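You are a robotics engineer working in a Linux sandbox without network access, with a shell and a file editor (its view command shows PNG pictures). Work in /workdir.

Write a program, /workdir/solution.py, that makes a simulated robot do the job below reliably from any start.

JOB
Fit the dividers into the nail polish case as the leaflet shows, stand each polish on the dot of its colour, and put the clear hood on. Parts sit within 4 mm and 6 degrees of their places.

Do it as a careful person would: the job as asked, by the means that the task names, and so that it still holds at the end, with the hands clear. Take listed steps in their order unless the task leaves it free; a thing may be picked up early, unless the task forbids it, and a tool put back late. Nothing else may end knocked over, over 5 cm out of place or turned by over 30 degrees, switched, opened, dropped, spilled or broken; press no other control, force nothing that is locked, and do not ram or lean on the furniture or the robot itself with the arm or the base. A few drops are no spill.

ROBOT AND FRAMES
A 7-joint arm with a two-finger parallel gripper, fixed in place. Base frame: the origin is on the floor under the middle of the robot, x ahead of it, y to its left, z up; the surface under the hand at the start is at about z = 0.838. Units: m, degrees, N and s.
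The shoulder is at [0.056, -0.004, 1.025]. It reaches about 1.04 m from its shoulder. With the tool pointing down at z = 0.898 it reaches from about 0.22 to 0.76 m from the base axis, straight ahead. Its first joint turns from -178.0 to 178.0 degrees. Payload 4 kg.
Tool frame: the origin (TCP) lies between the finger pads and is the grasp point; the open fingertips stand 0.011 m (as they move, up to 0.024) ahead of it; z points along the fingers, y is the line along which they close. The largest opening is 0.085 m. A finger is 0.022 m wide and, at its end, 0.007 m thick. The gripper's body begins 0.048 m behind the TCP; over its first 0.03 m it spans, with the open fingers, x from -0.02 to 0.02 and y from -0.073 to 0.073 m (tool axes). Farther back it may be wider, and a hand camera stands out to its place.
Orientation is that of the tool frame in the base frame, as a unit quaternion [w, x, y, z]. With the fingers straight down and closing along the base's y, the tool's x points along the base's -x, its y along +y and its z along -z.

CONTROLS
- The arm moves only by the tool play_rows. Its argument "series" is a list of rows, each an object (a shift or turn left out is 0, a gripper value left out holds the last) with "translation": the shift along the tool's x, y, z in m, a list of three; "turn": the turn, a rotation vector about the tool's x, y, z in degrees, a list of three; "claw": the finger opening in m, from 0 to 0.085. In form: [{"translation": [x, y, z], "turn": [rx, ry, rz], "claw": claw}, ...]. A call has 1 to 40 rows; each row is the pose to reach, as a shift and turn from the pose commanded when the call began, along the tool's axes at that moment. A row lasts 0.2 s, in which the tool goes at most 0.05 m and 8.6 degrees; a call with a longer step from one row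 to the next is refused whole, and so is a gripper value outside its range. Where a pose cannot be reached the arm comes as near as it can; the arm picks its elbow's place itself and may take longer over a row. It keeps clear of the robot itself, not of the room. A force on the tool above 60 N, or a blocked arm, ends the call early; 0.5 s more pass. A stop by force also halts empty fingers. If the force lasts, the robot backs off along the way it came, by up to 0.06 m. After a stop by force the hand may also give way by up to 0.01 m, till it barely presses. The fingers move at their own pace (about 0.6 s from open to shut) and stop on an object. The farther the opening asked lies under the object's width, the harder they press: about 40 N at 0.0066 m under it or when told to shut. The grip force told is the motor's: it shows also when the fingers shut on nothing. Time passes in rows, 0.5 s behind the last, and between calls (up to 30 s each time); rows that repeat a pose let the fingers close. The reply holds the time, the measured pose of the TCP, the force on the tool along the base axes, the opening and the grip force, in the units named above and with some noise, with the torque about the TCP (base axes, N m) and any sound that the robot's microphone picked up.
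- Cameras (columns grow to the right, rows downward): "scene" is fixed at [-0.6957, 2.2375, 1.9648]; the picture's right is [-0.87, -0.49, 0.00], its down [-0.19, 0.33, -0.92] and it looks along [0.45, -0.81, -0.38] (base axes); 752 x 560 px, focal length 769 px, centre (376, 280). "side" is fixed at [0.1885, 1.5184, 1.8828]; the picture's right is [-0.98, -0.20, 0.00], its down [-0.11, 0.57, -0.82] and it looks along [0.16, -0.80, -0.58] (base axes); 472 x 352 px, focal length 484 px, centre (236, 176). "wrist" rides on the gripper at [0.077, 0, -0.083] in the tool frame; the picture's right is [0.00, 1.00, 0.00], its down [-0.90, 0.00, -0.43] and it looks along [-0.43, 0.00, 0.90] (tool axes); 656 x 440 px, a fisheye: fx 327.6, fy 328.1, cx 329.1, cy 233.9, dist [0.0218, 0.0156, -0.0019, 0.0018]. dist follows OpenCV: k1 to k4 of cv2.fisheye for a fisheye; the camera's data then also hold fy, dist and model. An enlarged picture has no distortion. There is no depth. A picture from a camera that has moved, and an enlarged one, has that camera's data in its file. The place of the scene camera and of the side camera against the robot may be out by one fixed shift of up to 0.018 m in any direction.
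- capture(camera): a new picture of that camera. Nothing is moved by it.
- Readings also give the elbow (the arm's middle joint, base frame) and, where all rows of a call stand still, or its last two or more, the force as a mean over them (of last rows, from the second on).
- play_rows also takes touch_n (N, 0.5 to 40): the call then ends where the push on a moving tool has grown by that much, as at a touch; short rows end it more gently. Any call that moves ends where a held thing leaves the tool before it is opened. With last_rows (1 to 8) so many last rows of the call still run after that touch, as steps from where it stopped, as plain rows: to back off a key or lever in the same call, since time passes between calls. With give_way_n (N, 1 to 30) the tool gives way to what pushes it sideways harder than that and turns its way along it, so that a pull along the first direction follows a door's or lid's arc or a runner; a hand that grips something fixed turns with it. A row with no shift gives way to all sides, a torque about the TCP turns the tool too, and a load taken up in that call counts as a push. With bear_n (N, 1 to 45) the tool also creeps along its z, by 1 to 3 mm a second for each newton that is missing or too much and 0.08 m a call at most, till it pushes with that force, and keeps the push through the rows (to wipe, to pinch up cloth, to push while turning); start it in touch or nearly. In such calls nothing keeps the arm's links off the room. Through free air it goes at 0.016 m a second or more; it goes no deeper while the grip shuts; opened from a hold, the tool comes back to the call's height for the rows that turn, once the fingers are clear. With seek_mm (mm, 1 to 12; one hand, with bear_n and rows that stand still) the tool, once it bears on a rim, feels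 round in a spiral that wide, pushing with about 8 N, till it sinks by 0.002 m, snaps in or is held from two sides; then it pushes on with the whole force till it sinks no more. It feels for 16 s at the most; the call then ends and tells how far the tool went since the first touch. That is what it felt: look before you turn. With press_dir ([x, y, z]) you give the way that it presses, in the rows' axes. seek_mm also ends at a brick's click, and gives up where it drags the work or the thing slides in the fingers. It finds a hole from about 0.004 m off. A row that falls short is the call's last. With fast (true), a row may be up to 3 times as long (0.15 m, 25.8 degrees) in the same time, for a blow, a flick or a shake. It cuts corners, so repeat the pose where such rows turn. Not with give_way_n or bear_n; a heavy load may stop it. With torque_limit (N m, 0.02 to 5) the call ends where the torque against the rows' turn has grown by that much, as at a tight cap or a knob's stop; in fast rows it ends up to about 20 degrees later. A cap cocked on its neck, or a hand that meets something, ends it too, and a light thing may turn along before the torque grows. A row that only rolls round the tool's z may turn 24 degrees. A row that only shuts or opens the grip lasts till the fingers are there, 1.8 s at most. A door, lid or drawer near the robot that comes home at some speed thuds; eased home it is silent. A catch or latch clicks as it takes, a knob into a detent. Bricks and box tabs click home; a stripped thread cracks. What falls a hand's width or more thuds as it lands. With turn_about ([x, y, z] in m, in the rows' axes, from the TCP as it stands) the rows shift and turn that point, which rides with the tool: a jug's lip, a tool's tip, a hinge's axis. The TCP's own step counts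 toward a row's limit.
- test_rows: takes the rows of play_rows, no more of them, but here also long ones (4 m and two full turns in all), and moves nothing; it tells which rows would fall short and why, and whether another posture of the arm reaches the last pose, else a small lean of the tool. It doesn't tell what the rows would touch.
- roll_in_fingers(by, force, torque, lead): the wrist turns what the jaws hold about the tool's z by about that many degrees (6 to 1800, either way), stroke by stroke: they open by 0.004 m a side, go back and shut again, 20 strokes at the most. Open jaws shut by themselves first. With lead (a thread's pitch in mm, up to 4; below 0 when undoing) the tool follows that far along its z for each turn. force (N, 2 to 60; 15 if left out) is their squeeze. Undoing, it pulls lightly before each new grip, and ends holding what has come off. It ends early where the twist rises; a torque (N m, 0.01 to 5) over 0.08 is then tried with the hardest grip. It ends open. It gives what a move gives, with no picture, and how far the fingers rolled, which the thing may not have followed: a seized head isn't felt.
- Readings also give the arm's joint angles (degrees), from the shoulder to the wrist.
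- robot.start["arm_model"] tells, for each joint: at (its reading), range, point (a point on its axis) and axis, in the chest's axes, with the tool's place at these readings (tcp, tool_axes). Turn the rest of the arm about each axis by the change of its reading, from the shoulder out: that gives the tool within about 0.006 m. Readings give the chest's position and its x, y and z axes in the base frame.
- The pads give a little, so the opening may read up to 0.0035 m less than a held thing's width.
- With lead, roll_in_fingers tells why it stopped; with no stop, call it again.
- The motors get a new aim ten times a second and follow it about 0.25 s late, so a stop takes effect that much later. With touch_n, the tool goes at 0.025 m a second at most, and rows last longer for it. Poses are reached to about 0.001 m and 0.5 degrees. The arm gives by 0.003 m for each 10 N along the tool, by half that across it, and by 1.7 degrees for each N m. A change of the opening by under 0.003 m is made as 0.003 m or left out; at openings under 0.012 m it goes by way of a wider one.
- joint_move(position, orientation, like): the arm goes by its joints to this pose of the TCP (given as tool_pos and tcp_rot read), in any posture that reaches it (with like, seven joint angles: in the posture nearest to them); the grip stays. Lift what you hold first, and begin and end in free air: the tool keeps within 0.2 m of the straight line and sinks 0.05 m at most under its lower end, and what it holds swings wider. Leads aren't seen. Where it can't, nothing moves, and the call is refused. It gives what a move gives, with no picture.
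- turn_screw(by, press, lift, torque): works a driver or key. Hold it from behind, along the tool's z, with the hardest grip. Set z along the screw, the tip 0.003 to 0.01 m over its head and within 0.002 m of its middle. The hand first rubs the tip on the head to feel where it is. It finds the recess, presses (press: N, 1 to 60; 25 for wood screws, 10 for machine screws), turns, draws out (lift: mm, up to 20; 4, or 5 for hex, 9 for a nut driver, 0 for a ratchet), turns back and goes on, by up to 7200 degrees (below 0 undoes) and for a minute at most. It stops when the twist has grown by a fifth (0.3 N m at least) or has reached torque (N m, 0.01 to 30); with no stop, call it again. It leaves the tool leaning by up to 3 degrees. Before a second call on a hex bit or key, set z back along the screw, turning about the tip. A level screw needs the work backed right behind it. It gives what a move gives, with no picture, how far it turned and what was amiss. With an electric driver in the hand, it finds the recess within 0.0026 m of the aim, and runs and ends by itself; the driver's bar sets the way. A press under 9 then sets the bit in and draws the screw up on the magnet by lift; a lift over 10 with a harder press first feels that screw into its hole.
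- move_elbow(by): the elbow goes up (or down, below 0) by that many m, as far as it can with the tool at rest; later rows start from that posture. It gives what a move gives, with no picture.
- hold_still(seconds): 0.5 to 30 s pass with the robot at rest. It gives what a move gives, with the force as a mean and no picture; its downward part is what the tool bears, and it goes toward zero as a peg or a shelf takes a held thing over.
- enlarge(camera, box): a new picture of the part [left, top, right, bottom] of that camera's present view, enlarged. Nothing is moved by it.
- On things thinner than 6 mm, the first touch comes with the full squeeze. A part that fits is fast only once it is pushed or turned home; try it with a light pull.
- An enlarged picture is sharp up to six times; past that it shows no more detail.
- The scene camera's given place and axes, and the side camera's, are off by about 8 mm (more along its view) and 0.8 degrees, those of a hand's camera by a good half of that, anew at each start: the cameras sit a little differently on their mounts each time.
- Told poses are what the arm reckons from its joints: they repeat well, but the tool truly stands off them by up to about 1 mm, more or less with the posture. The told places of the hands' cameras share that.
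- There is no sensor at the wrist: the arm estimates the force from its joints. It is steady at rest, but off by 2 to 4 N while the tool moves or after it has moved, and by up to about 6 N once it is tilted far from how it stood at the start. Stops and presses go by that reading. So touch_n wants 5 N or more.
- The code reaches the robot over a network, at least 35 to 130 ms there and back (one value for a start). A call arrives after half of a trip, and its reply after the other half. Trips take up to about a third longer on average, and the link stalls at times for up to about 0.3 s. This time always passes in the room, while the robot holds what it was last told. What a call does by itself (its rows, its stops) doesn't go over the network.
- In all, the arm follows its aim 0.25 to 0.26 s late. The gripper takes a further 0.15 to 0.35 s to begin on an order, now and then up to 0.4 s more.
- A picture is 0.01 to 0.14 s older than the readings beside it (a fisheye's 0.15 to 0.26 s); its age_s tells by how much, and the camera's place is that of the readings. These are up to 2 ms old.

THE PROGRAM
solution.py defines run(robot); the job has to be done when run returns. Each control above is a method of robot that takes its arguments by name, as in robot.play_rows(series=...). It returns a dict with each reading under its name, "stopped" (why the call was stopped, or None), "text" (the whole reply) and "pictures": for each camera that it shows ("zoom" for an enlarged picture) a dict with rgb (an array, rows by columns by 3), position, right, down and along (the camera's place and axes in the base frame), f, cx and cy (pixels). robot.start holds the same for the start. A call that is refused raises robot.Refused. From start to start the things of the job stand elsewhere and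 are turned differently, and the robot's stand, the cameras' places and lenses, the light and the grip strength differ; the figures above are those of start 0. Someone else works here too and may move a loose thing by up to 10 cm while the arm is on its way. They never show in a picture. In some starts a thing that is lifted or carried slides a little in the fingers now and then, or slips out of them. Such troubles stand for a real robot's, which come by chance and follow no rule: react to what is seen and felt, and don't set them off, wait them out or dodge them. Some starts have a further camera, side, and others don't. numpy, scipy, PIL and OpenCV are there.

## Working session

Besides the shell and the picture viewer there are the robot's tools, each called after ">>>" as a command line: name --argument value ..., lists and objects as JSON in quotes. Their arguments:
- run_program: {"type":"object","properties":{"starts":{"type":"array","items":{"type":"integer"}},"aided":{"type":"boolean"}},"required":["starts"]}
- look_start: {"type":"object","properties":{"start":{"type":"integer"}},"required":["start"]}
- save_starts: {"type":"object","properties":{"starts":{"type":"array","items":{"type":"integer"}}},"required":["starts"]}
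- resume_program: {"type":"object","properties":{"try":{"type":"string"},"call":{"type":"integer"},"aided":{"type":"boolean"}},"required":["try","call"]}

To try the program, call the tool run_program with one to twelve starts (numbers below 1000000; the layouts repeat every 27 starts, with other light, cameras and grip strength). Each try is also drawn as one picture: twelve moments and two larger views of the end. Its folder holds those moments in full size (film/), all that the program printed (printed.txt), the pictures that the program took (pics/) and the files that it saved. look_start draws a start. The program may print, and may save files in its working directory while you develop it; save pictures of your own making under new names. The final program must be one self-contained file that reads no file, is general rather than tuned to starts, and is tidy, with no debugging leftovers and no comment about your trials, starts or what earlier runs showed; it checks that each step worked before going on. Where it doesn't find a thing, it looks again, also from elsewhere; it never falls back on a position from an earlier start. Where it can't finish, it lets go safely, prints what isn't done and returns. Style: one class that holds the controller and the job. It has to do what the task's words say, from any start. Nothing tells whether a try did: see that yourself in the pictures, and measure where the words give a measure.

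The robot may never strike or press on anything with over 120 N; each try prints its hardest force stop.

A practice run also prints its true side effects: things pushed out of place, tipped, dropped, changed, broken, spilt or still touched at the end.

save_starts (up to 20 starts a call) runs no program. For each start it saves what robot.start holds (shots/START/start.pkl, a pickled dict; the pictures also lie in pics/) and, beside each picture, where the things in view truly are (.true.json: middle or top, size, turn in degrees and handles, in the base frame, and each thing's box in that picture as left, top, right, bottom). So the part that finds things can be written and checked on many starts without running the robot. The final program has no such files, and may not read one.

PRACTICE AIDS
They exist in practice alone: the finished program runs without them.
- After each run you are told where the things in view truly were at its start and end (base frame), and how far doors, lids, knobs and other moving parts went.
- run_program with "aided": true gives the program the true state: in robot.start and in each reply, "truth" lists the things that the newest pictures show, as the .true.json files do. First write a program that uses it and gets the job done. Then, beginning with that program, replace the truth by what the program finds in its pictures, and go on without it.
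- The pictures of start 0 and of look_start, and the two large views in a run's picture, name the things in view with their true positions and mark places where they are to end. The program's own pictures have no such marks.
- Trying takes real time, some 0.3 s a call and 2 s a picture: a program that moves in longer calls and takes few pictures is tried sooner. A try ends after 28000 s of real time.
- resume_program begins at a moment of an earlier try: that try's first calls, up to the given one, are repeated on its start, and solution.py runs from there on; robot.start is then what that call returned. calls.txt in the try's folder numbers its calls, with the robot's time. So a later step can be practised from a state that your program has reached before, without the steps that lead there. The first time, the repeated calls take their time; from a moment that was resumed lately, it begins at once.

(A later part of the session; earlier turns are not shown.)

```bash
cd /workdir && cat src/d_room.py src/e_arm.py src/e_plan.py
```

```text
# ------------------------------------------------------------------ free space

def foot_points(view, z):
    """Where each pixel's ray meets the plane at z."""
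    rows, columns = view.clear.shape
    x, y = np.meshgrid((np.arange(columns) - view.cx) / view.fx, (np.arange(rows) - view.cy) / view.fy)
    depth = np.ones_like(x)
    if view.dist is not None:
        angle = radius = np.maximum(np.hypot(x, y), 1e-9)
        for _ in range(4):
            angle = radius / np.polyval([*view.dist[::-1], 1.0], angle ** 2)
        depth = radius / np.tan(angle)
    rays = np.stack([x, y, depth], -1) @ view.axes.T
    return view.place[:2] + rays[..., :2] * (z - view.place[2]) / np.minimum(rays[..., 2:], -1e-3)


def counter_grid(row, step):
    return carry(row, plan_grid((-0.66, -0.36), (0.66, 0.3), step)).astype(np.float32) * np.float32([1, 1, 0])


def grid_index(grid, points):
    steps = (np.array([grid[0, -1], grid[-1, 0]]) - grid[0, 0]) / (np.array(grid.shape[1::-1])[:, None] - 1)
    return (points[..., :2] - grid[0, 0, :2]) @ np.linalg.inv(steps[:, :2])


def grid_lookup(image, grid, points):
    return sample(image, grid_index(grid, points))


def tidied(mask, operation, size):
    return cv2.morphologyEx(mask.astype(np.uint8), operation, np.ones((size, size), np.uint8)) > 0


def mark_ground(views, row):
    """Mark where each view shows the bare counter: there its grain agrees with that in another view."""
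    grid = counter_grid(row, 0.0015)
    grains = []
    for view in views:
        pixels = project(view, grid + COUNTER * UP)
        flat = sample(blur(layer(view, 'edges')[..., 0], view.fx / 700), pixels)
        grain = blur(flat, 0.7) - blur(flat, 2.5)
        grain /= np.sqrt(blur(grain * grain, 2.0)) + 0.004
        dx, dy = cv2.Sobel(grain, -1, 1, 0), cv2.Sobel(grain, -1, 0, 1)
        xx, xy, yy = blur(dx * dx, 3.0), blur(dx * dy, 3.0), blur(dy * dy, 3.0)
        grains.append(grain * (np.hypot(xx - yy, 2 * xy) < 0.85 * (xx + yy)) * (sample(view.clear, pixels) > 0.99))
    for view, grain in zip(views, grains):
        match = np.zeros_like(grain)
        for other, other_grain in zip(views, grains):
            if np.linalg.norm(view.place - other.place) > 0.03:
                match = np.maximum(match, blur(grain * other_grain, 3.0))
        bare = tidied(tidied(match > 0.4, cv2.MORPH_OPEN, 7), cv2.MORPH_CLOSE, 7)
        plain = ramp(hsv_of(view)[1], 0.35, 0.25)
        view.ground, view.token = grid_lookup(bare, grid, foot_points(view, COUNTER)) * plain > 0.5, object()


def kind_of(name):
    return name.split()[0]


def solids(name):
    """A thing as boxes (low, high, 0) and rounded rods (end, end, radius) in its own axes."""
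    kind = kind_of(name)
    if kind in DOTS:
        return [(0.011 * UP, 0.021 * UP, 0.0155), (0.035 * UP, 0.066 * UP, 0.0085)]
    if kind in LENGTH:
        half = np.array([LENGTH[kind], PLATE]) / 2
        return [(level(-half, 0.0), level(half, WALL), 0)]
    if kind == 'hood':
        return [(level(-HOOD, 0.0), HOOD, 0), (HOOD[2] * UP, (KNOB_TOP - 0.008) * UP, KNOB + 0.001)]
    inner = RIM - PLATE
    walls = [(-RIM, [-inner[0], RIM[1]]), ([inner[0], -RIM[1]], RIM), (-RIM, [RIM[0], -inner[1]]), ([-RIM[0], inner[1]], RIM)]
    return [(level(-BASE, -0.012), level(BASE, 0.0), 0)] + [(level(a, 0.0), level(b, WALL), 0) for a, b in walls]


def distance_to(name, frame, points):
    local, gaps = carry(np.linalg.inv(frame), points), []
    for low, high, radius in solids(name):
        beyond = np.maximum(low - local, local - high)
        gaps.append(np.linalg.norm(np.maximum(beyond, 0), axis=-1) + np.minimum(beyond.max(-1), 0) - radius)
    return np.min(gaps, 0)


def bounds(name, margin=0.0):
    parts = solids(name)
    low, high = np.min([a - r for a, _, r in parts], 0), np.max([b + r for _, b, r in parts], 0)
    return corners(*zip(low - margin, high + margin))


def hidden(view, things):
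    """The view without the parts of it that these things cover."""
    clear = view.clear.copy()
    for name, frame in things.items():
        for low, high, radius in solids(name):
            pixels = project(view, carry(frame, corners(*zip(low - radius - 0.001, high + radius + 0.001))))
            cv2.fillConvexPoly(clear, cv2.convexHull(np.clip(pixels, -2e4, 2e4).astype(np.int32)), 0)
    return Record(**{**vars(view), 'clear': clear})


def thing_balls(name):
    """A thing as balls (x, y, z, radius) in its own axes."""
    balls = []
    for low, high, radius in solids(name):
        spans = [np.linspace(a, b, 1 + int((b - a) / 0.03) + (b - a > 0.005)) if radius else
                 np.linspace(a + 0.002, b - 0.002, 1 + int((b - a) / 0.025)) for a, b in zip(low, high)]
        balls += [[*point, radius or 0.002] for point in corners(*spans)]
    return np.array(balls)


def hand_balls(opening):
    """The gripper, its camera and the wrist as balls (x, y, z, radius) in the tool's axes."""
    y, tip = opening / 2, reach_of_tips(opening)
    pivot = np.array([0.007, y + 0.0255, tip - 0.051, 0.008])
    knee = np.array([0.008, 0.0555 + 0.08 * opening, -0.064 - 0.28 * opening, 0.009])
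    quarter = [[0.0095, y + 0.0015, tip - 0.0015, 0.0015], [0.0095, y + 0.006, tip - 0.0015, 0.0015],
               *([0.006, y + 0.003 + back / 7, tip - back, 0.005] for back in np.arange(0.006, 0.04, 0.008)),
               [0.005, y + 0.013, tip - 0.043, 0.008], [0.012, y + 0.007, tip - 0.046, 0.008],
               pivot, (pivot + knee) / 2, knee, [0.012, 0.02, -0.072, 0.014]]
    middle = [[0, 0.014, -0.098, 0.03], [0.082, 0.008, -0.094, 0.024], [0.062, 0.024, -0.165, 0.027]]
    single = [[0.05, 0, -0.112, 0.02], [-0.043, 0, -0.107, 0.023],
              *([0, 0, -back, 0.045] for back in (0.135, 0.17, 0.21, 0.26, 0.31))]
    return np.vstack([np.array(quarter) * [i, j, 1, 1] for i in (-1, 1) for j in (-1, 1)]
                     + [np.array(middle) * [1, j, 1, 1] for j in (-1, 1)] + [single])


def new_room(row):
    """An unexplored map of the space over the counter. Its near side and its top count as free."""
    step = 0.006
    grid = counter_grid(row, step)
    heights = COUNTER + step * np.arange(2, 54)
    back = (grid - row[:3, 3]) @ row[:3, 1]
    near = (back < -0.19) | (np.linalg.norm(grid[..., :2] - SHOULDER[:2], axis=-1) < 0.36)
    return Record(step=step, grid=grid, heights=heights, free=near | (back < 0.17) & (heights[:, None, None] > 1.125),
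                  wall=back > 0.17, counter=np.zeros(near.shape, bool), board=np.zeros(near.shape, bool), gaps=None)


def carve(room, views, things):
    """Free the space through which the views see the counter, a board or a thing of the job."""
    grid = room.grid
    boards = plan_map(views, 'wood', grid, BOARD) > 0.35
    for name, frame in things.items():
        if abs(frame[2, 3] - BOARD) < 0.002 and tilt_of(frame) < 5:
            boards |= distance_to(name, frame, grid + (BOARD + 0.015) * UP) < 0.008
    room.board |= tidied(tidied(tidied(boards, cv2.MORPH_OPEN, 3), cv2.MORPH_CLOSE, 9), cv2.MORPH_OPEN, 9)
    for view in views:
        room.counter |= sample(layer(view, 'ground'), project(view, grid + COUNTER * UP)) > 0.5
        lowest = np.where(layer(view, 'ground') > 0.5, COUNTER, 9).astype(np.float32)
        lowest[(layer(view, 'wood') > 0.25) & (grid_lookup(room.board, grid, foot_points(view, BOARD)) > 0.5)] = COUNTER
        for name, frame in things.items():
            box = carry(frame, bounds(name))
            inside = np.zeros(lowest.shape, np.uint8)
            cv2.fillConvexPoly(inside, cv2.convexHull(np.clip(project(view, box), -2e4, 2e4).astype(np.int32)), 1)
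            inside = (inside > 0) & (layer(view, name) > 0.5 if name in DOTS else True)
            lowest[inside] = np.minimum(lowest[inside], box[:, 2].max())
        lowest[view.clear < 0.5] = 9
        lowest = cv2.morphologyEx(lowest, cv2.MORPH_OPEN, np.ones((5, 5), np.uint8))
        for k, z in enumerate(room.heights):
            room.free[k] |= sample(9 - lowest, project(view, grid + z * UP)) > 9 - z
    room.free[room.heights < 0.96] |= room.board
    for name, frame in things.items():
        spot = np.linalg.norm(grid[..., :2] - frame[:2, 3], axis=-1) < 0.14
        points = grid[spot] + room.heights[:, None, None] * UP
        local, box = carry(np.linalg.inv(frame), points), bounds(name, 0.02)
        room.free[:, spot] |= (distance_to(name, frame, points) < 0.014 if name in DOTS
                               else np.all((local > box[0]) & (local < box[-1] + UP), -1))
    solid = np.array([tidied(~free, cv2.MORPH_OPEN, 3 if z > COUNTER + 0.04 else 1) for z, free in zip(room.heights, room.free)])
    for k in np.nonzero(room.heights > 1.03)[0]:
        solid[k] &= tidied(solid[k - 1], cv2.MORPH_DILATE, 1 + 2 * (k % 2)) | room.wall
    labels, _ = ndimage.label(solid)
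    solid &= (np.bincount(labels.ravel()) > 60)[labels]
    room.gaps = room.step * (ndimage.distance_transform_edt(~solid) - ndimage.distance_transform_edt(solid)).astype(np.float32)


def room_at(room, things, tools, balls):
    """For each pose, the room that its balls have. Surfaces that are known well count as farther off than they are."""
    points = np.swapaxes(tools[:, :3, :3] @ balls[:, :3].T + tools[:, :3, 3:], 1, 2)
    radii = np.broadcast_to(balls[:, 3], points.shape[:2])
    gap = 5 * (points[..., 2] - radii - COUNTER)
    if room is not None:
        index = [(points[..., 2] - room.heights[0]) / room.step, *np.moveaxis(grid_index(room.grid, points), -1, 0)[::-1]]
        gap = np.minimum(gap - 5 * (BOARD - COUNTER) * (grid_lookup(room.board, room.grid, points) > 0.3),
                         ndimage.map_coordinates(room.gaps, index, order=1, mode='nearest') - radii)
    for name, frame in things.items():
        close = np.linalg.norm(points - frame[:3, 3], axis=-1) < (0.14 if name in DOTS else 0.2)
        gap[close] = np.minimum(gap[close], 1.7 * (distance_to(name, frame, points[close]) - radii[close]))
    return gap.min(1)


def free_spots(room, things, frame, name, count):
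    """Shifts that bring a thing to the barest stretches of the counter within easy reach, the nearer the better."""
    bare = tidied(room.counter, cv2.MORPH_CLOSE, 7) & ~room.board & np.all(room.gaps[:12] > 0, 0)
    for other, place in things.items():
        hull = grid_index(room.grid, carry(place, bounds(other)))
        bare = cv2.fillConvexPoly(bare.astype(np.uint8), cv2.convexHull(hull.round().astype(np.int32)), 0) > 0
    margins = ndimage.distance_transform_edt(np.pad(bare, 1))[1:-1, 1:-1] * room.step
    spots = room.grid[::2, ::2]
    foot = carry(frame, corners(*np.linspace(bounds(name)[0], bounds(name)[-1], 4).T)) - frame[:3, 3]
    margin = grid_lookup(margins, room.grid, spots[:, :, None] + foot).min(-1)
    merit = (np.minimum(margin, 0.07) - 0.3 * np.maximum(abs(np.linalg.norm((spots - SHOULDER)[..., :2], axis=-1) - 0.47) - 0.08, 0)
             - 0.05 * np.linalg.norm((spots - frame[:3, 3])[..., :2], axis=-1))
    merit[margin < 0.015] = -1
    return [level(spots[j, i] - frame[:3, 3], 0.0) for j, i in peaks(merit, count, 7) if merit[j, i] > -1]


# ------------------------------------------------------------------ the arm

SHOULDER = np.array([0.06, 0.0, 1.025])
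UPPER_ARM, FOREARM, HAND = 0.421, 0.3145, 0.3095


def joints_for(tools):
    """The joint angles, in degrees, that reach a pose, or each of several, with the elbow up."""
    x, y, z = (tools[..., :3, 3] - HAND * tools[..., :3, 2] - SHOULDER).T
    bend = np.arccos(np.clip((x * x + y * y + z * z - UPPER_ARM ** 2 - FOREARM ** 2) / (2 * UPPER_ARM * FOREARM), -1, 1))
    lift = np.arctan2(np.hypot(x, y), z) - np.arctan2(FOREARM * np.sin(bend), UPPER_ARM + FOREARM * np.cos(bend))
    forearm = Rotation.from_euler('ZY', np.stack([np.arctan2(y, x), lift + bend], -1))
    rest = forearm.inv().as_matrix() @ tools[..., :3, :3]
    return np.degrees([np.arctan2(y, x), lift, 0 * x, bend, -np.arctan2(rest[..., 1, 2], rest[..., 0, 2]),
                       np.arccos(np.clip(rest[..., 2, 2], -1, 1)), -np.arctan2(-rest[..., 2, 1], rest[..., 2, 0])])


def slack(tools):
    """How many degrees the nearest joint keeps from an awkward angle; below 0 the pose is out of reach."""
    first, _, _, elbow, roll, wrist, twist = joints_for(tools)
    return np.min([150 - abs(first), elbow - 16, 140 - elbow, 120 - abs(roll), wrist - 14, 113 - wrist, 160 - abs(twist)], 0)


def straight(start, end, step=0.04, turn=7.0):
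    change = turn_of(start[:3, :3].T @ end[:3, :3])
    shift = end[:3, 3] - start[:3, 3]
    count = int(max(np.linalg.norm(shift) / step, np.degrees(np.linalg.norm(change)) / turn)) + 1
    return [pose(start[:3, 3] + part * shift, start[:3, :3] @ spin(part * change))
            for part in np.arange(1, count + 1) / count]


def swung(start, end, step=0.04):
    """Poses round the arm's base from start to end, on which the last joint never has to wrap."""
    def terms(tool):
        offset = tool[:3, 3] - SHOULDER
        return np.array([azimuth(offset), np.hypot(*offset[:2]), offset[2], joints_for(tool)[6],
                         *(tool[:3, 2] @ spin(azimuth(offset) * UP))])

    first, last = terms(start), terms(end)
    marks = [start]
    for part in np.arange(1, 60) / 60:
        angle, radius, height, twist, *way = first + part * (last - first)
        tool = pose(SHOULDER + radius * heading(angle) + height * UP, spin(angle * UP) @ along(unit(np.array(way))))
        marks.append(nudged(tool, [0, 0, 0, 0, 0, np.radians(joints_for(tool)[6] - twist)]))
    marks.append(end)
    effort = np.cumsum([max(np.linalg.norm(b[:3, 3] - a[:3, 3]) / step,
                            np.degrees(np.linalg.norm(turn_of(a[:3, :3].T @ b[:3, :3]))) / 7.0)
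                        for a, b in zip(marks, marks[1:])])
    count = int(effort[-1]) + 1
    poses = []
    for at in np.interp(np.arange(1, count + 1) / count * effort[-1], [0, *effort], np.arange(61))[:-1]:
        a, b = marks[int(at)], marks[int(at) + 1]
        poses.append(pose(a[:3, 3] + at % 1 * (b[:3, 3] - a[:3, 3]),
                          a[:3, :3] @ spin(at % 1 * turn_of(a[:3, :3].T @ b[:3, :3]))))
    return poses + [end]


def eye_pose(place, yaw, lean):
    """The tool's pose that puts the camera at a place; yaw counts from the arm's own direction."""
    axes = hand_axes(azimuth(place - SHOULDER) + np.radians(yaw), np.radians(lean))
    return pose(place - axes @ CAMERA, axes)


# ------------------------------------------------------------------ planning

SPARE = 0.014
TIGHT = 0.2


def seat_of(name):
    """Where a part belongs, in the case's axes."""
    kind, side = kind_of(name), 1 if name.endswith('1') else -1
    if kind in DOTS:
        return flat_pose(*PITCH * DOTS[kind], 0.0, 0.0)
    if kind == 'grey':
        return flat_pose(0.0, side * SLOT['brown'], 0.0, 0.0)
    return flat_pose(side * SLOT['grey'], 0.0, 0.0, np.pi / 2) if kind == 'brown' else np.eye(4)


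def rise_of(name):
    """How high over a place a part is brought before it is lowered."""
    return 0.075 if kind_of(name) in LENGTH else 0.09


def turns_of(name, frame):
    """The turns about its own z that leave a part the same."""
    count = 2 if name not in DOTS else 24 if tilt_of(frame) < 10 else 72
    return np.array([flat_pose(0, 0, 0, 2 * np.pi * k / count) for k in range(count)])


def grasps_of(name, frame):
    """Ways to hold a part: the tool's pose in the part's axes, the width there, and a cost."""
    if name == 'hood':
        holds = [(KNOB_TOP - 0.009, 2 * KNOB, 0.010 - abs(lean) / 7000, yaw, lean, 0.0)
                 for yaw in range(0, 180, 15) for lean in range(-40, 41, 10)]
    elif name not in DOTS:
        holds = [(WALL - 0.008, PLATE, inset, 0, lean, -60 * inset) for lean in range(-30, 31, 5) for inset in (0.014, 0.009)]
    else:
        widest = 45 if tilt_of(frame) < 10 else 130
        holds = [(height, width, inset, 0, lean, cost - 60 * inset) for lean in range(-widest, widest + 1, 5)
                 for height, width, cost in ((0.058, 0.016, 0.0), (0.016, 0.0296, 0.3)) for inset in (0.010, 0.007, 0.004)]
        if tilt_of(frame) > 45:
            holds += [(0.007, 0.0296, 0.005, 0, side * lean, 0.6) for side in (-1, 1) for lean in range(115, 156, 5)]
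    grasps = []
    for height, width, inset, yaw, lean, cost in holds:
        axes = hand_axes(np.radians(yaw), np.radians(lean))
        grasps.append(Record(tool=pose(height * UP - (reach_of_tips(width) - inset) * axes[:, 2], axes), width=width, cost=cost))
    return grasps


def ease_of(room, things, name, frame, tools, rises, width):
    """How easily the open hand comes down its rise to each pose on a part: 1 is with comfort, 0 means touching."""
    balls = hand_balls(width + SPARE) + [0, 0, reach_of_tips(width) - reach_of_tips(width + SPARE), 0]
    others = {other: place for other, place in things.items() if other != name}
    ease = np.minimum(slack(tools) / 6, 3.0)
    for part in (0.0, 1.0, 0.5, 0.25, 0.75, 0.12):
        alive = ease > TIGHT
        if alive.any():
            raised = tools[alive]
            raised[:, :3, 3] += part * rises[alive]
            ease[alive] = np.min([ease[alive], slack(raised) / 6, room_at(room, others, raised, balls) / 0.01,
                                  3.0 * (room_at(None, {name: frame}, raised, balls) > 0.007)], 0)
    return ease


def best_turns(room, things, name, frame, grasps, slanting=False):
    """For each grasp of a part at this pose: the best merit, its ease, and the turn of the part that gives it.
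    The hand comes straight down or, slanting, along its fingers."""
    turns, found = turns_of(name, frame), []
    for grasp in grasps:
        tools = frame @ turns @ grasp.tool
        rises = -0.12 * tools[:, :3, 2] if slanting else np.tile(rise_of(name) * UP, (len(tools), 1))
        ease = ease_of(room, things, name, frame, tools, rises, grasp.width)
        awkward = (np.degrees(np.arccos(np.clip(-tools[:, 2, 2], -1, 1))) / 35) ** 1.5 + (joints_for(tools)[6] / 130) ** 2
        merit = 10 * np.minimum(ease, 1) + np.minimum(ease, 2) - awkward - 2 * slanting
        k = np.argmax(merit)
        found.append(Record(grasp=grasp, merit=merit[k], ease=ease[k], turn=turns[k], rise=rises[k]))
    return [option for option in found if option.ease > TIGHT]


def plan_move(room, things, name, goals, slanting=False):
    """The best way to take a part to one of the goals, given as (pose, cost), or None."""
    grasps = grasps_of(name, things[name])
    picks = {id(pick.grasp): pick for pick in best_turns(room, things, name, things[name], grasps, slanting)}
    plans = []
    for goal, cost in goals:
        for put in best_turns(room, things, name, goal, [pick.grasp for pick in picks.values()]):
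            pick = picks[id(put.grasp)]
            plans.append(Record(name=name, grasp=put.grasp, pick=pick.turn, rise=pick.rise, put=put.turn, goal=goal,
                                ease=min(pick.ease, put.ease), merit=pick.merit + put.merit - cost - put.grasp.cost))
    return best_of(plans)


def ease_in(plan):
    return plan.ease if plan else 0.0


def best_of(plans):
    return max(filter(None, plans), key=lambda plan: plan.merit, default=None)


def resting_places(room, things, name):
    """Goals on the bare counter: upright, or for a lying bottle also lying another way."""
    frame, others = things[name], {other: place for other, place in things.items() if other != name}
    upright = flat_pose(*frame[:2, 3], COUNTER, azimuth(frame[:3, 0]))
    goals = [(shifted(upright, shift), 1.5 + 3 * np.linalg.norm(shift)) for shift in free_spots(room, others, upright, name, 4)]
    if tilt_of(frame) > 45:
        for turn in (-np.pi / 2, np.pi / 2):
            lying = lying_polish(frame[:3, 3], azimuth(frame[:3, 3] - SHOULDER) + turn)
            goals += [(shifted(lying, shift), 8.0) for shift in free_spots(room, others, lying, name, 1)]
    return goals


def plan_way(room, things, name, seat):
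    """The best plan that brings a part to its seat, if one is given, or else to a better place on the counter."""
    goals = [] if seat is None else [(seat, 0.0)]
    plan = plan_move(room, things, name, goals) if goals else None
    if not goals or name in DOTS and ease_in(plan) < 1:
        goals += resting_places(room, things, name)
        plan = plan_move(room, things, name, goals)
    if name in DOTS and ease_in(plan) < 0.8:
        plan = best_of([plan, plan_move(room, things, name, goals, slanting=True)])
    return plan


def plan_route(room, things, start, end, balls):
    """The lowest way from start to end on which the balls keep clear of everything, and its ease."""
    def drawn_in(tool, z, radius):
        offset = level(tool[:3, 3] - SHOULDER, 0.0)
        return pose(level(SHOULDER + unit(offset) * min(np.linalg.norm(offset), radius), z), tool[:3, :3])

    def upright(tool):
        turn = np.arccos(np.clip(-tool[2, 2], -1, 1)) * unit(np.cross(tool[:3, 2], -UP))
        return pose(tool[:3, 3], spin(turn) @ tool[:3, :3])

    ends = np.array([start, end])
    room_at_ends, leeway = room_at(room, things, ends, balls) - 0.002, min(slack(ends).min() - 3, 3)
    routes = []
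    for lift, radius, levelled in product((0.0, 0.03, 0.06, 0.11, 0.18), (1.0, 0.58, 0.48), (False, True)):
        heights = np.maximum(ends[:, 2, 3], min(ends[:, 2, 3].min() + lift, 1.18))
        first, last = (drawn_in(tool, z, radius) for tool, z in zip(ends, heights))
        stops = [first, upright(first), upright(last), last] if levelled else [first, last]
        path = straight(start, first) + [tool for a, b in zip(stops, stops[1:]) for tool in [a] + swung(a, b)]
        path += [last] + straight(last, end)
        dense = np.array([tool for a, b in zip([start] + path, path) for tool in straight(a, b, 0.012, 3.0)])
        wanted = np.minimum(0.035, np.min(room_at_ends + 0.25 * np.linalg.norm(dense[:, None, :3, 3] - ends[:, :3, 3], axis=-1), 1))
        ease = 1 + min(np.min((room_at(room, things, dense, balls) - wanted) / np.maximum(wanted, 0.01)),
                       (slack(dense).min() - leeway) / 8)
        routes.append((min(ease, 1) - 0.01 * len(routes), path))
        if ease >= 0.95:
            break
    return max(routes, key=lambda route: route[0])
```

```bash
cd /workdir && sed -n 1,270p src/f_robot.py
```

```text
# ------------------------------------------------------------------ the controller and the job

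STEPS = ['grey 1', 'grey 2', 'brown 1', 'brown 2', *DOTS, 'hood']
EYE_HEIGHT = 1.27
# Where the camera goes for a survey: along the row, and away from the robot.
SURVEY = [[(x, -0.13) for x in np.linspace(-0.42, 0.42, 7)], [(x, 0.07) for x in np.linspace(0.42, -0.42, 7)]]
# Views of the case that tell the camera's error: the hand's yaw and lean, the distance, the place in the picture.
CHECKS = [(0, 20, 0.44, 15, -28), (0, 20, 0.44, 15, 28), (-90, 0, 0.25, 12, 18), (-90, 10, 0.28, 18, -8),
          (0, 15, 0.28, 18, -22), (0, 15, 0.26, 14, 22), (90, 10, 0.28, 18, 8), (90, 0, 0.25, 12, -18)]
# Shifts in mm along a part's axes, and turns in degrees, that are tried when a part doesn't go in.
FEELERS = [(0, 0, 0), (-1.2, 0, 0), (1.2, 0, 0), (0, 1.4, 0), (0, -1.4, 0), (0, 0, 1.2), (0, 0, -1.2), (-2.4, 0, 0), (2.4, 0, 0)]


class Fitter:
    """Drives the robot through the job. A step that fails raises RuntimeError."""

    def __init__(self, robot):
        self.robot = robot
        self.lens = robot.start['pictures']['wrist']
        self.mount, self.balance = np.zeros(6), np.full(3, 1 / 170)
        self.things, self.seated, self.held = {}, {}, None
        self.row = self.room = self.way_out = None
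        self.take(robot.start)
        self.aimed = self.tool

    # -------------------------------------------------------------- moving

    def take(self, reply):
        w, x, y, z = reply['tcp_rot']
        self.tool = pose(reply['tool_pos'], Rotation.from_quat([x, y, z, w]).as_matrix())
        self.opening, self.joints = reply['grip_width'], np.array(reply['joint angles'])
        self.last = reply  #D
        return reply.get('stopped')

    def play(self, poses, claw=None, **options):
        """Go through the poses; gives why the arm stopped early, if it did."""
        while poses:
            rows = []
            for target in poses[:40]:
                change = np.linalg.inv(self.aimed) @ target
                turn = np.degrees(turn_of(change[:3, :3]))
                rows.append({'translation': change[:3, 3].tolist(), 'turn': turn.tolist()})
                if claw is not None:
                    rows[-1]['claw'] = float(claw)
                if np.linalg.norm(turn) > 150:
                    break
            stop = self.take(self.robot.play_rows(series=rows, **options))
            if self.held and self.opening < self.held.width - 0.0035:
                name, self.held, self.aimed = self.held.name, None, self.tool
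                note('LOST', name, self.tool, stop)  #D
                raise RuntimeError(f'the {name} part slipped out of the fingers')
            miss = change_between(target, self.tool)
            near = np.linalg.norm(miss[:3]) < 0.006 and np.linalg.norm(miss[3:]) < np.radians(3)
            self.aimed = nudged(target, 0.25 * miss) if near and not stop else self.tool
            note('   play', len(rows), (target[:3, 3] * 1e3).round(1), 'err', ((self.tool[:3, 3] - target[:3, 3]) * 1e3).round(1), np.degrees(np.linalg.norm(miss[3:])).round(1), 'F', self.last['contact_force'], 'w', self.opening, self.last['grip_force'], 'q', self.joints.round().astype(int), stop or '', self.last.get('sound', ''))  #D
            if stop or not near:
                return stop or 'the arm fell short'
            poses = poses[len(rows):]
        return None

    def move(self, poses, claw=None, **options):
        stop = self.play(poses + poses[-1:], claw, **options)
        if stop:
            raise RuntimeError(stop)

    def glide(self, target, step=0.02, claw=None, **options):
        self.move(straight(self.aimed, target, step), claw, **options)

    def set_fingers(self, opening):
        self.play([self.aimed] * 3, max(opening, 0.0))

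    def try_travel(self, target, claw=None):
        """Go to a pose through free space; tells whether there was a way."""
        if np.linalg.norm(change_between(self.aimed, target) * [1, 1, 1, 0.15, 0.15, 0.15]) < 0.015:
            self.glide(target, 0.01, claw)
            return True
        balls = hand_balls(max(self.opening, claw or 0.0))
        if self.held:
            carried = thing_balls(self.held.name)
            balls = np.vstack([balls, np.column_stack([carry(self.held.frame, carried[:, :3]), carried[:, 3]])])
        ease, path = plan_route(self.room, self.things, self.aimed, target, balls)
        note('  route', ease, len(path))  #D
        if ease > 0.1:
            self.move(path, claw)
        return ease > 0.1

    def travel(self, target, claw=None):
        if not self.try_travel(target, claw):
            raise RuntimeError('there is no clear way')

    def straighten(self):
        """In free air, bring the elbow back over the wrist, where the plans expect it."""
        if abs(self.joints[2]) > 35:
            x, y, z, w = Rotation.from_matrix(self.tool[:3, :3]).as_quat()
            try:
                self.take(self.robot.joint_move(position=self.tool[:3, 3].tolist(), orientation=[w, x, y, z],
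                                                like=joints_for(self.tool).tolist()))
            except self.robot.Refused:
                self.take(self.robot.move_elbow(by=0.3))
                note('   refused')  #D
            note('   straighten', self.joints.round())  #D
            self.aimed = self.tool

    def rise_over(self, place):
        """Bring the camera to a place high over the counter, if the arm reaches it."""
        tools = [tool for tool in (eye_pose(level(place, EYE_HEIGHT), 0, lean) for lean in range(20, 55, 5)) if slack(tool) > 8]
        if not tools:
            return False
        try:
            arrived = self.try_travel(tools[0], None if self.held else OPEN)
        except RuntimeError as trouble:
            note('rise_over', trouble)  #D
            if 'body' not in str(trouble) and 'fell short' not in str(trouble):
                raise
            return False
        if arrived:
            self.straighten()
        return arrived

    # -------------------------------------------------------------- seeing

    def look(self):
        return read_view(self.robot.capture(camera='wrist')['pictures']['wrist'], self.mount, self.balance, self.opening)

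    def zoom(self, points):
        eye, lens = nudged(self.tool @ pose(CAMERA, CAMERA_AXES), self.mount), self.lens
        pixels = project(Record(place=eye[:3, 3], axes=eye[:3, :3], fx=lens['f'], fy=lens['fy'], cx=lens['cx'],
                                cy=lens['cy'], dist=np.array(lens['dist'])), points)
        size = np.array(lens['rgb'].shape[1::-1])
        low = np.clip(pixels.min(0) - 6, 0, size - 60)
        high = np.clip(pixels.max(0) + 6, low + 60, size)
        reply = self.robot.enlarge(camera='wrist', box=[int(v) for v in (*low, *high)])
        return read_view(reply['pictures']['zoom'], self.mount, self.balance, self.opening)

    def look_for_case(self, place, reach):
        """Look down from a place, set the colours by the pale counter, and give the best (score, pose) of the case."""
        if not self.rise_over(place):
            return 0.0, None, None
        view = self.look()
        colours = view.rgb.reshape(-1, 3)
        view.balance = self.balance = np.float32(1 / np.median(colours[colours.min(1) > 90], 0))
        return *find_case([view], place + 0.1 * unit(place - SHOULDER), reach)[0], view

    def find_work(self):
        """Find the case, and learn from it how the camera sits on the hand."""
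        angles = np.linspace(0, -azimuth(self.tool[:3, 3]), 20)
        self.move([flat_pose(0, 0, 0, angle) @ self.aimed for angle in angles], OPEN)
        self.glide(pose(level(self.tool[:3, 3], EYE_HEIGHT - 0.09), self.tool[:3, :3]), 0.04)
        self.glide(nudged(self.aimed, [0, 0, 0, 0, 0, np.radians(self.joints[6])]))
        for angle in np.radians([0, 45, -45, 90, -90]):
            score, case, _ = self.look_for_case(SHOULDER + 0.42 * heading(angle), 0.35)
            note('case', np.degrees(angle), score, case)  #D
            if score > 0.5:
                break
        else:
            raise RuntimeError('the case is not in sight')
        score, case, overview = self.look_for_case(case[:3, 3] - 0.1 * unit(level(case[:3, 3] - SHOULDER, 0)), 0.15)
        if score < 0.5:
            raise RuntimeError('the case is not where it was seen')
        views = []
        for yaw, lean, distance, up, side in CHECKS:
            axes = hand_axes(azimuth(case[:3, 3] - SHOULDER) + np.radians(yaw), np.radians(lean))
            ray = axes @ Rotation.from_euler('yx', [up, side], degrees=True).apply(CAMERA_AXES[:, 2])
            tool = pose(case[:3, 3] - distance * ray - axes @ CAMERA, axes)
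            if slack(tool) > 3:
                self.move(swung(self.aimed, tool))
                views.append(self.zoom(carry(case, bounds('case'))))
        self.glide(shifted(self.aimed, 0.14 * UP), 0.04)
        found = calibrate(views, case, self.mount)
        if found is None:
            raise RuntimeError('the views of the case disagree')
        self.mount, self.things['case'] = found
        aim(overview, self.mount)
        self.row = find_row([overview], found[1])
        note('mount', (self.mount[:3] * 1e3).round(2), np.degrees(self.mount[3:]).round(2), found[1], 'row', self.row)  #D

    def inspect(self, spot):
        """Enlarged views of a spot from several sides."""
        x, y, _ = carry(np.linalg.inv(self.row), spot)
        eyes = np.clip([[x - 0.09, y - 0.1, 0], [x + 0.09, y - 0.1, 0], [x, y + 0.03, 0]], [-0.5, -0.22, 0], [0.5, 0.07, 0])
        return [self.zoom(spot + corners((-0.06, 0.06), (-0.06, 0.06), (0, 0.04))) for eye in carry(self.row, eyes) if self.rise_over(eye)]

    def find_bottle(self, views, colour):
        for score, frame in find_polish(views, colour, self.row[:3, 3], 0.6, self.things)[:8]:
            note('candidate', colour, score, frame)  #D
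            if score < 0.3 or colour == 'white':
                spot = frame[:3, 3] + 0.02 * frame[:3, 2]
                close = self.inspect(spot)
                score, frame = polish_at(close, colour, spot, COUNTER + 0.004) if close else (0.0, None)
                note('  inspected', score, frame)  #D
            if score > 0.2:
                self.things[colour] = settled(frame)
                return

    def find_spare_dividers(self, views, kind):
        missing = [name for name in (f'{kind} 1', f'{kind} 2') if name not in self.things]
        if missing:
            centre = carry(self.row, np.array([0.22, 0.0, 0.0]))
            found = [(score, frame) for score, frame in find_dividers(views, kind, centre, 0.25, 8)
                     if all(distance_to(name, place, frame[:3, 3] + 0.02 * UP) > 0.01 for name, place in self.things.items())]
            note(kind, [round(float(score), 2) for score, _ in found])  #D
            frames = [frame for score, frame in found[:len(missing)] if score > 0.3]
            self.things.update(zip(missing, sorted(frames, key=lambda frame: np.linalg.norm(frame[:3, 3] - self.row[:3, 3]))))

    def survey(self):
        """Look over the counter: where each part is, and which space is free."""
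        views = []
        for eyes in SURVEY:
            views += [self.look() for x, y in eyes if self.rise_over(carry(self.row, np.array([x, y, 0.0])))]
            if self.room is None:
                self.row = find_row(views, self.things['case'])
        mark_ground(views, self.row)
        if self.room is not None:
            self.search_case()
            self.review()
        self.things = {name: frame for name, frame in self.things.items() if name == 'case' or name in self.seated}
        if 'hood' not in self.seated:
            score, hood = find_hood(views, self.row[:3, 3], 0.55)[0]
            note('hood', score, hood)  #D
            if score > 0.26:
                self.things['hood'] = hood
        for kind in LENGTH:
            self.find_spare_dividers(views, kind)
        for colour in DOTS:
            if colour not in self.things:
                self.find_bottle(views, colour)
        self.room = self.room or new_room(self.row)
        carve(self.room, views, self.things)
        dump('room.pk', (self.room, self.things, self.row, self.mount, self.balance, Rec.n))  #D

    def measure(self, views, name):
        """The pose of a resting part, if the views show it about where it should be."""
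        kind, frame = kind_of(name), self.things[name]
        fitted, support = fit(views, frame, cues_of(kind), doubt_about(name, frame))
        colour = contrast(views, fitted, polish_outline, name) if name in DOTS else 1.0
        note('again', name, support, colour, change_text(frame, fitted), fitted)  #D
        pale = name == 'white' and name in self.seated
        return fitted if support > (0.55 if kind in LENGTH else 0.32) and colour > (0.05 if pale else 0.22) else None

    def find_again(self, name):
        """Measure a resting part from where the hand is now."""
        fitted = self.measure([self.zoom(carry(self.things[name], bounds(name, 0.012)))], name)
        if fitted is None:
            raise RuntimeError(f'the {name} part is not where it should be')
        self.things[name] = fitted
        return fitted

    def set_case(self, frame):
        self.things['case'] = frame
        self.things.update({name: frame @ seat for name, seat in self.seated.items()})

    def uncovered(self, view):
        return hidden(view, {self.held.name: self.tool @ self.held.frame}) if self.held and self.held.name != 'hood' else view

    def find_case_again(self, least=0.35):
        """The case as it is seen from where the hand is now, if it is still about where it was."""
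        frame = self.things['case']
        view = hidden(self.uncovered(self.zoom(carry(frame, bounds('case')))),
                      {name: self.things[name] for name in self.seated if name != 'hood'})
        fitted, support = fit([view], frame, cues_of('case'), [1.5, 1.5, 0.01, 0.01, 0.01, 1])
        note('case again', support, change_text(frame, fitted), fitted)  #D
        upright = tilt_of(self.tool) > 145
        if support < least - 0.08 * (not upright) or np.linalg.norm(fitted[:3, 3] - frame[:3, 3]) > 0.0035:
            return None
        if upright:
            self.set_case(fitted)
        return fitted
```

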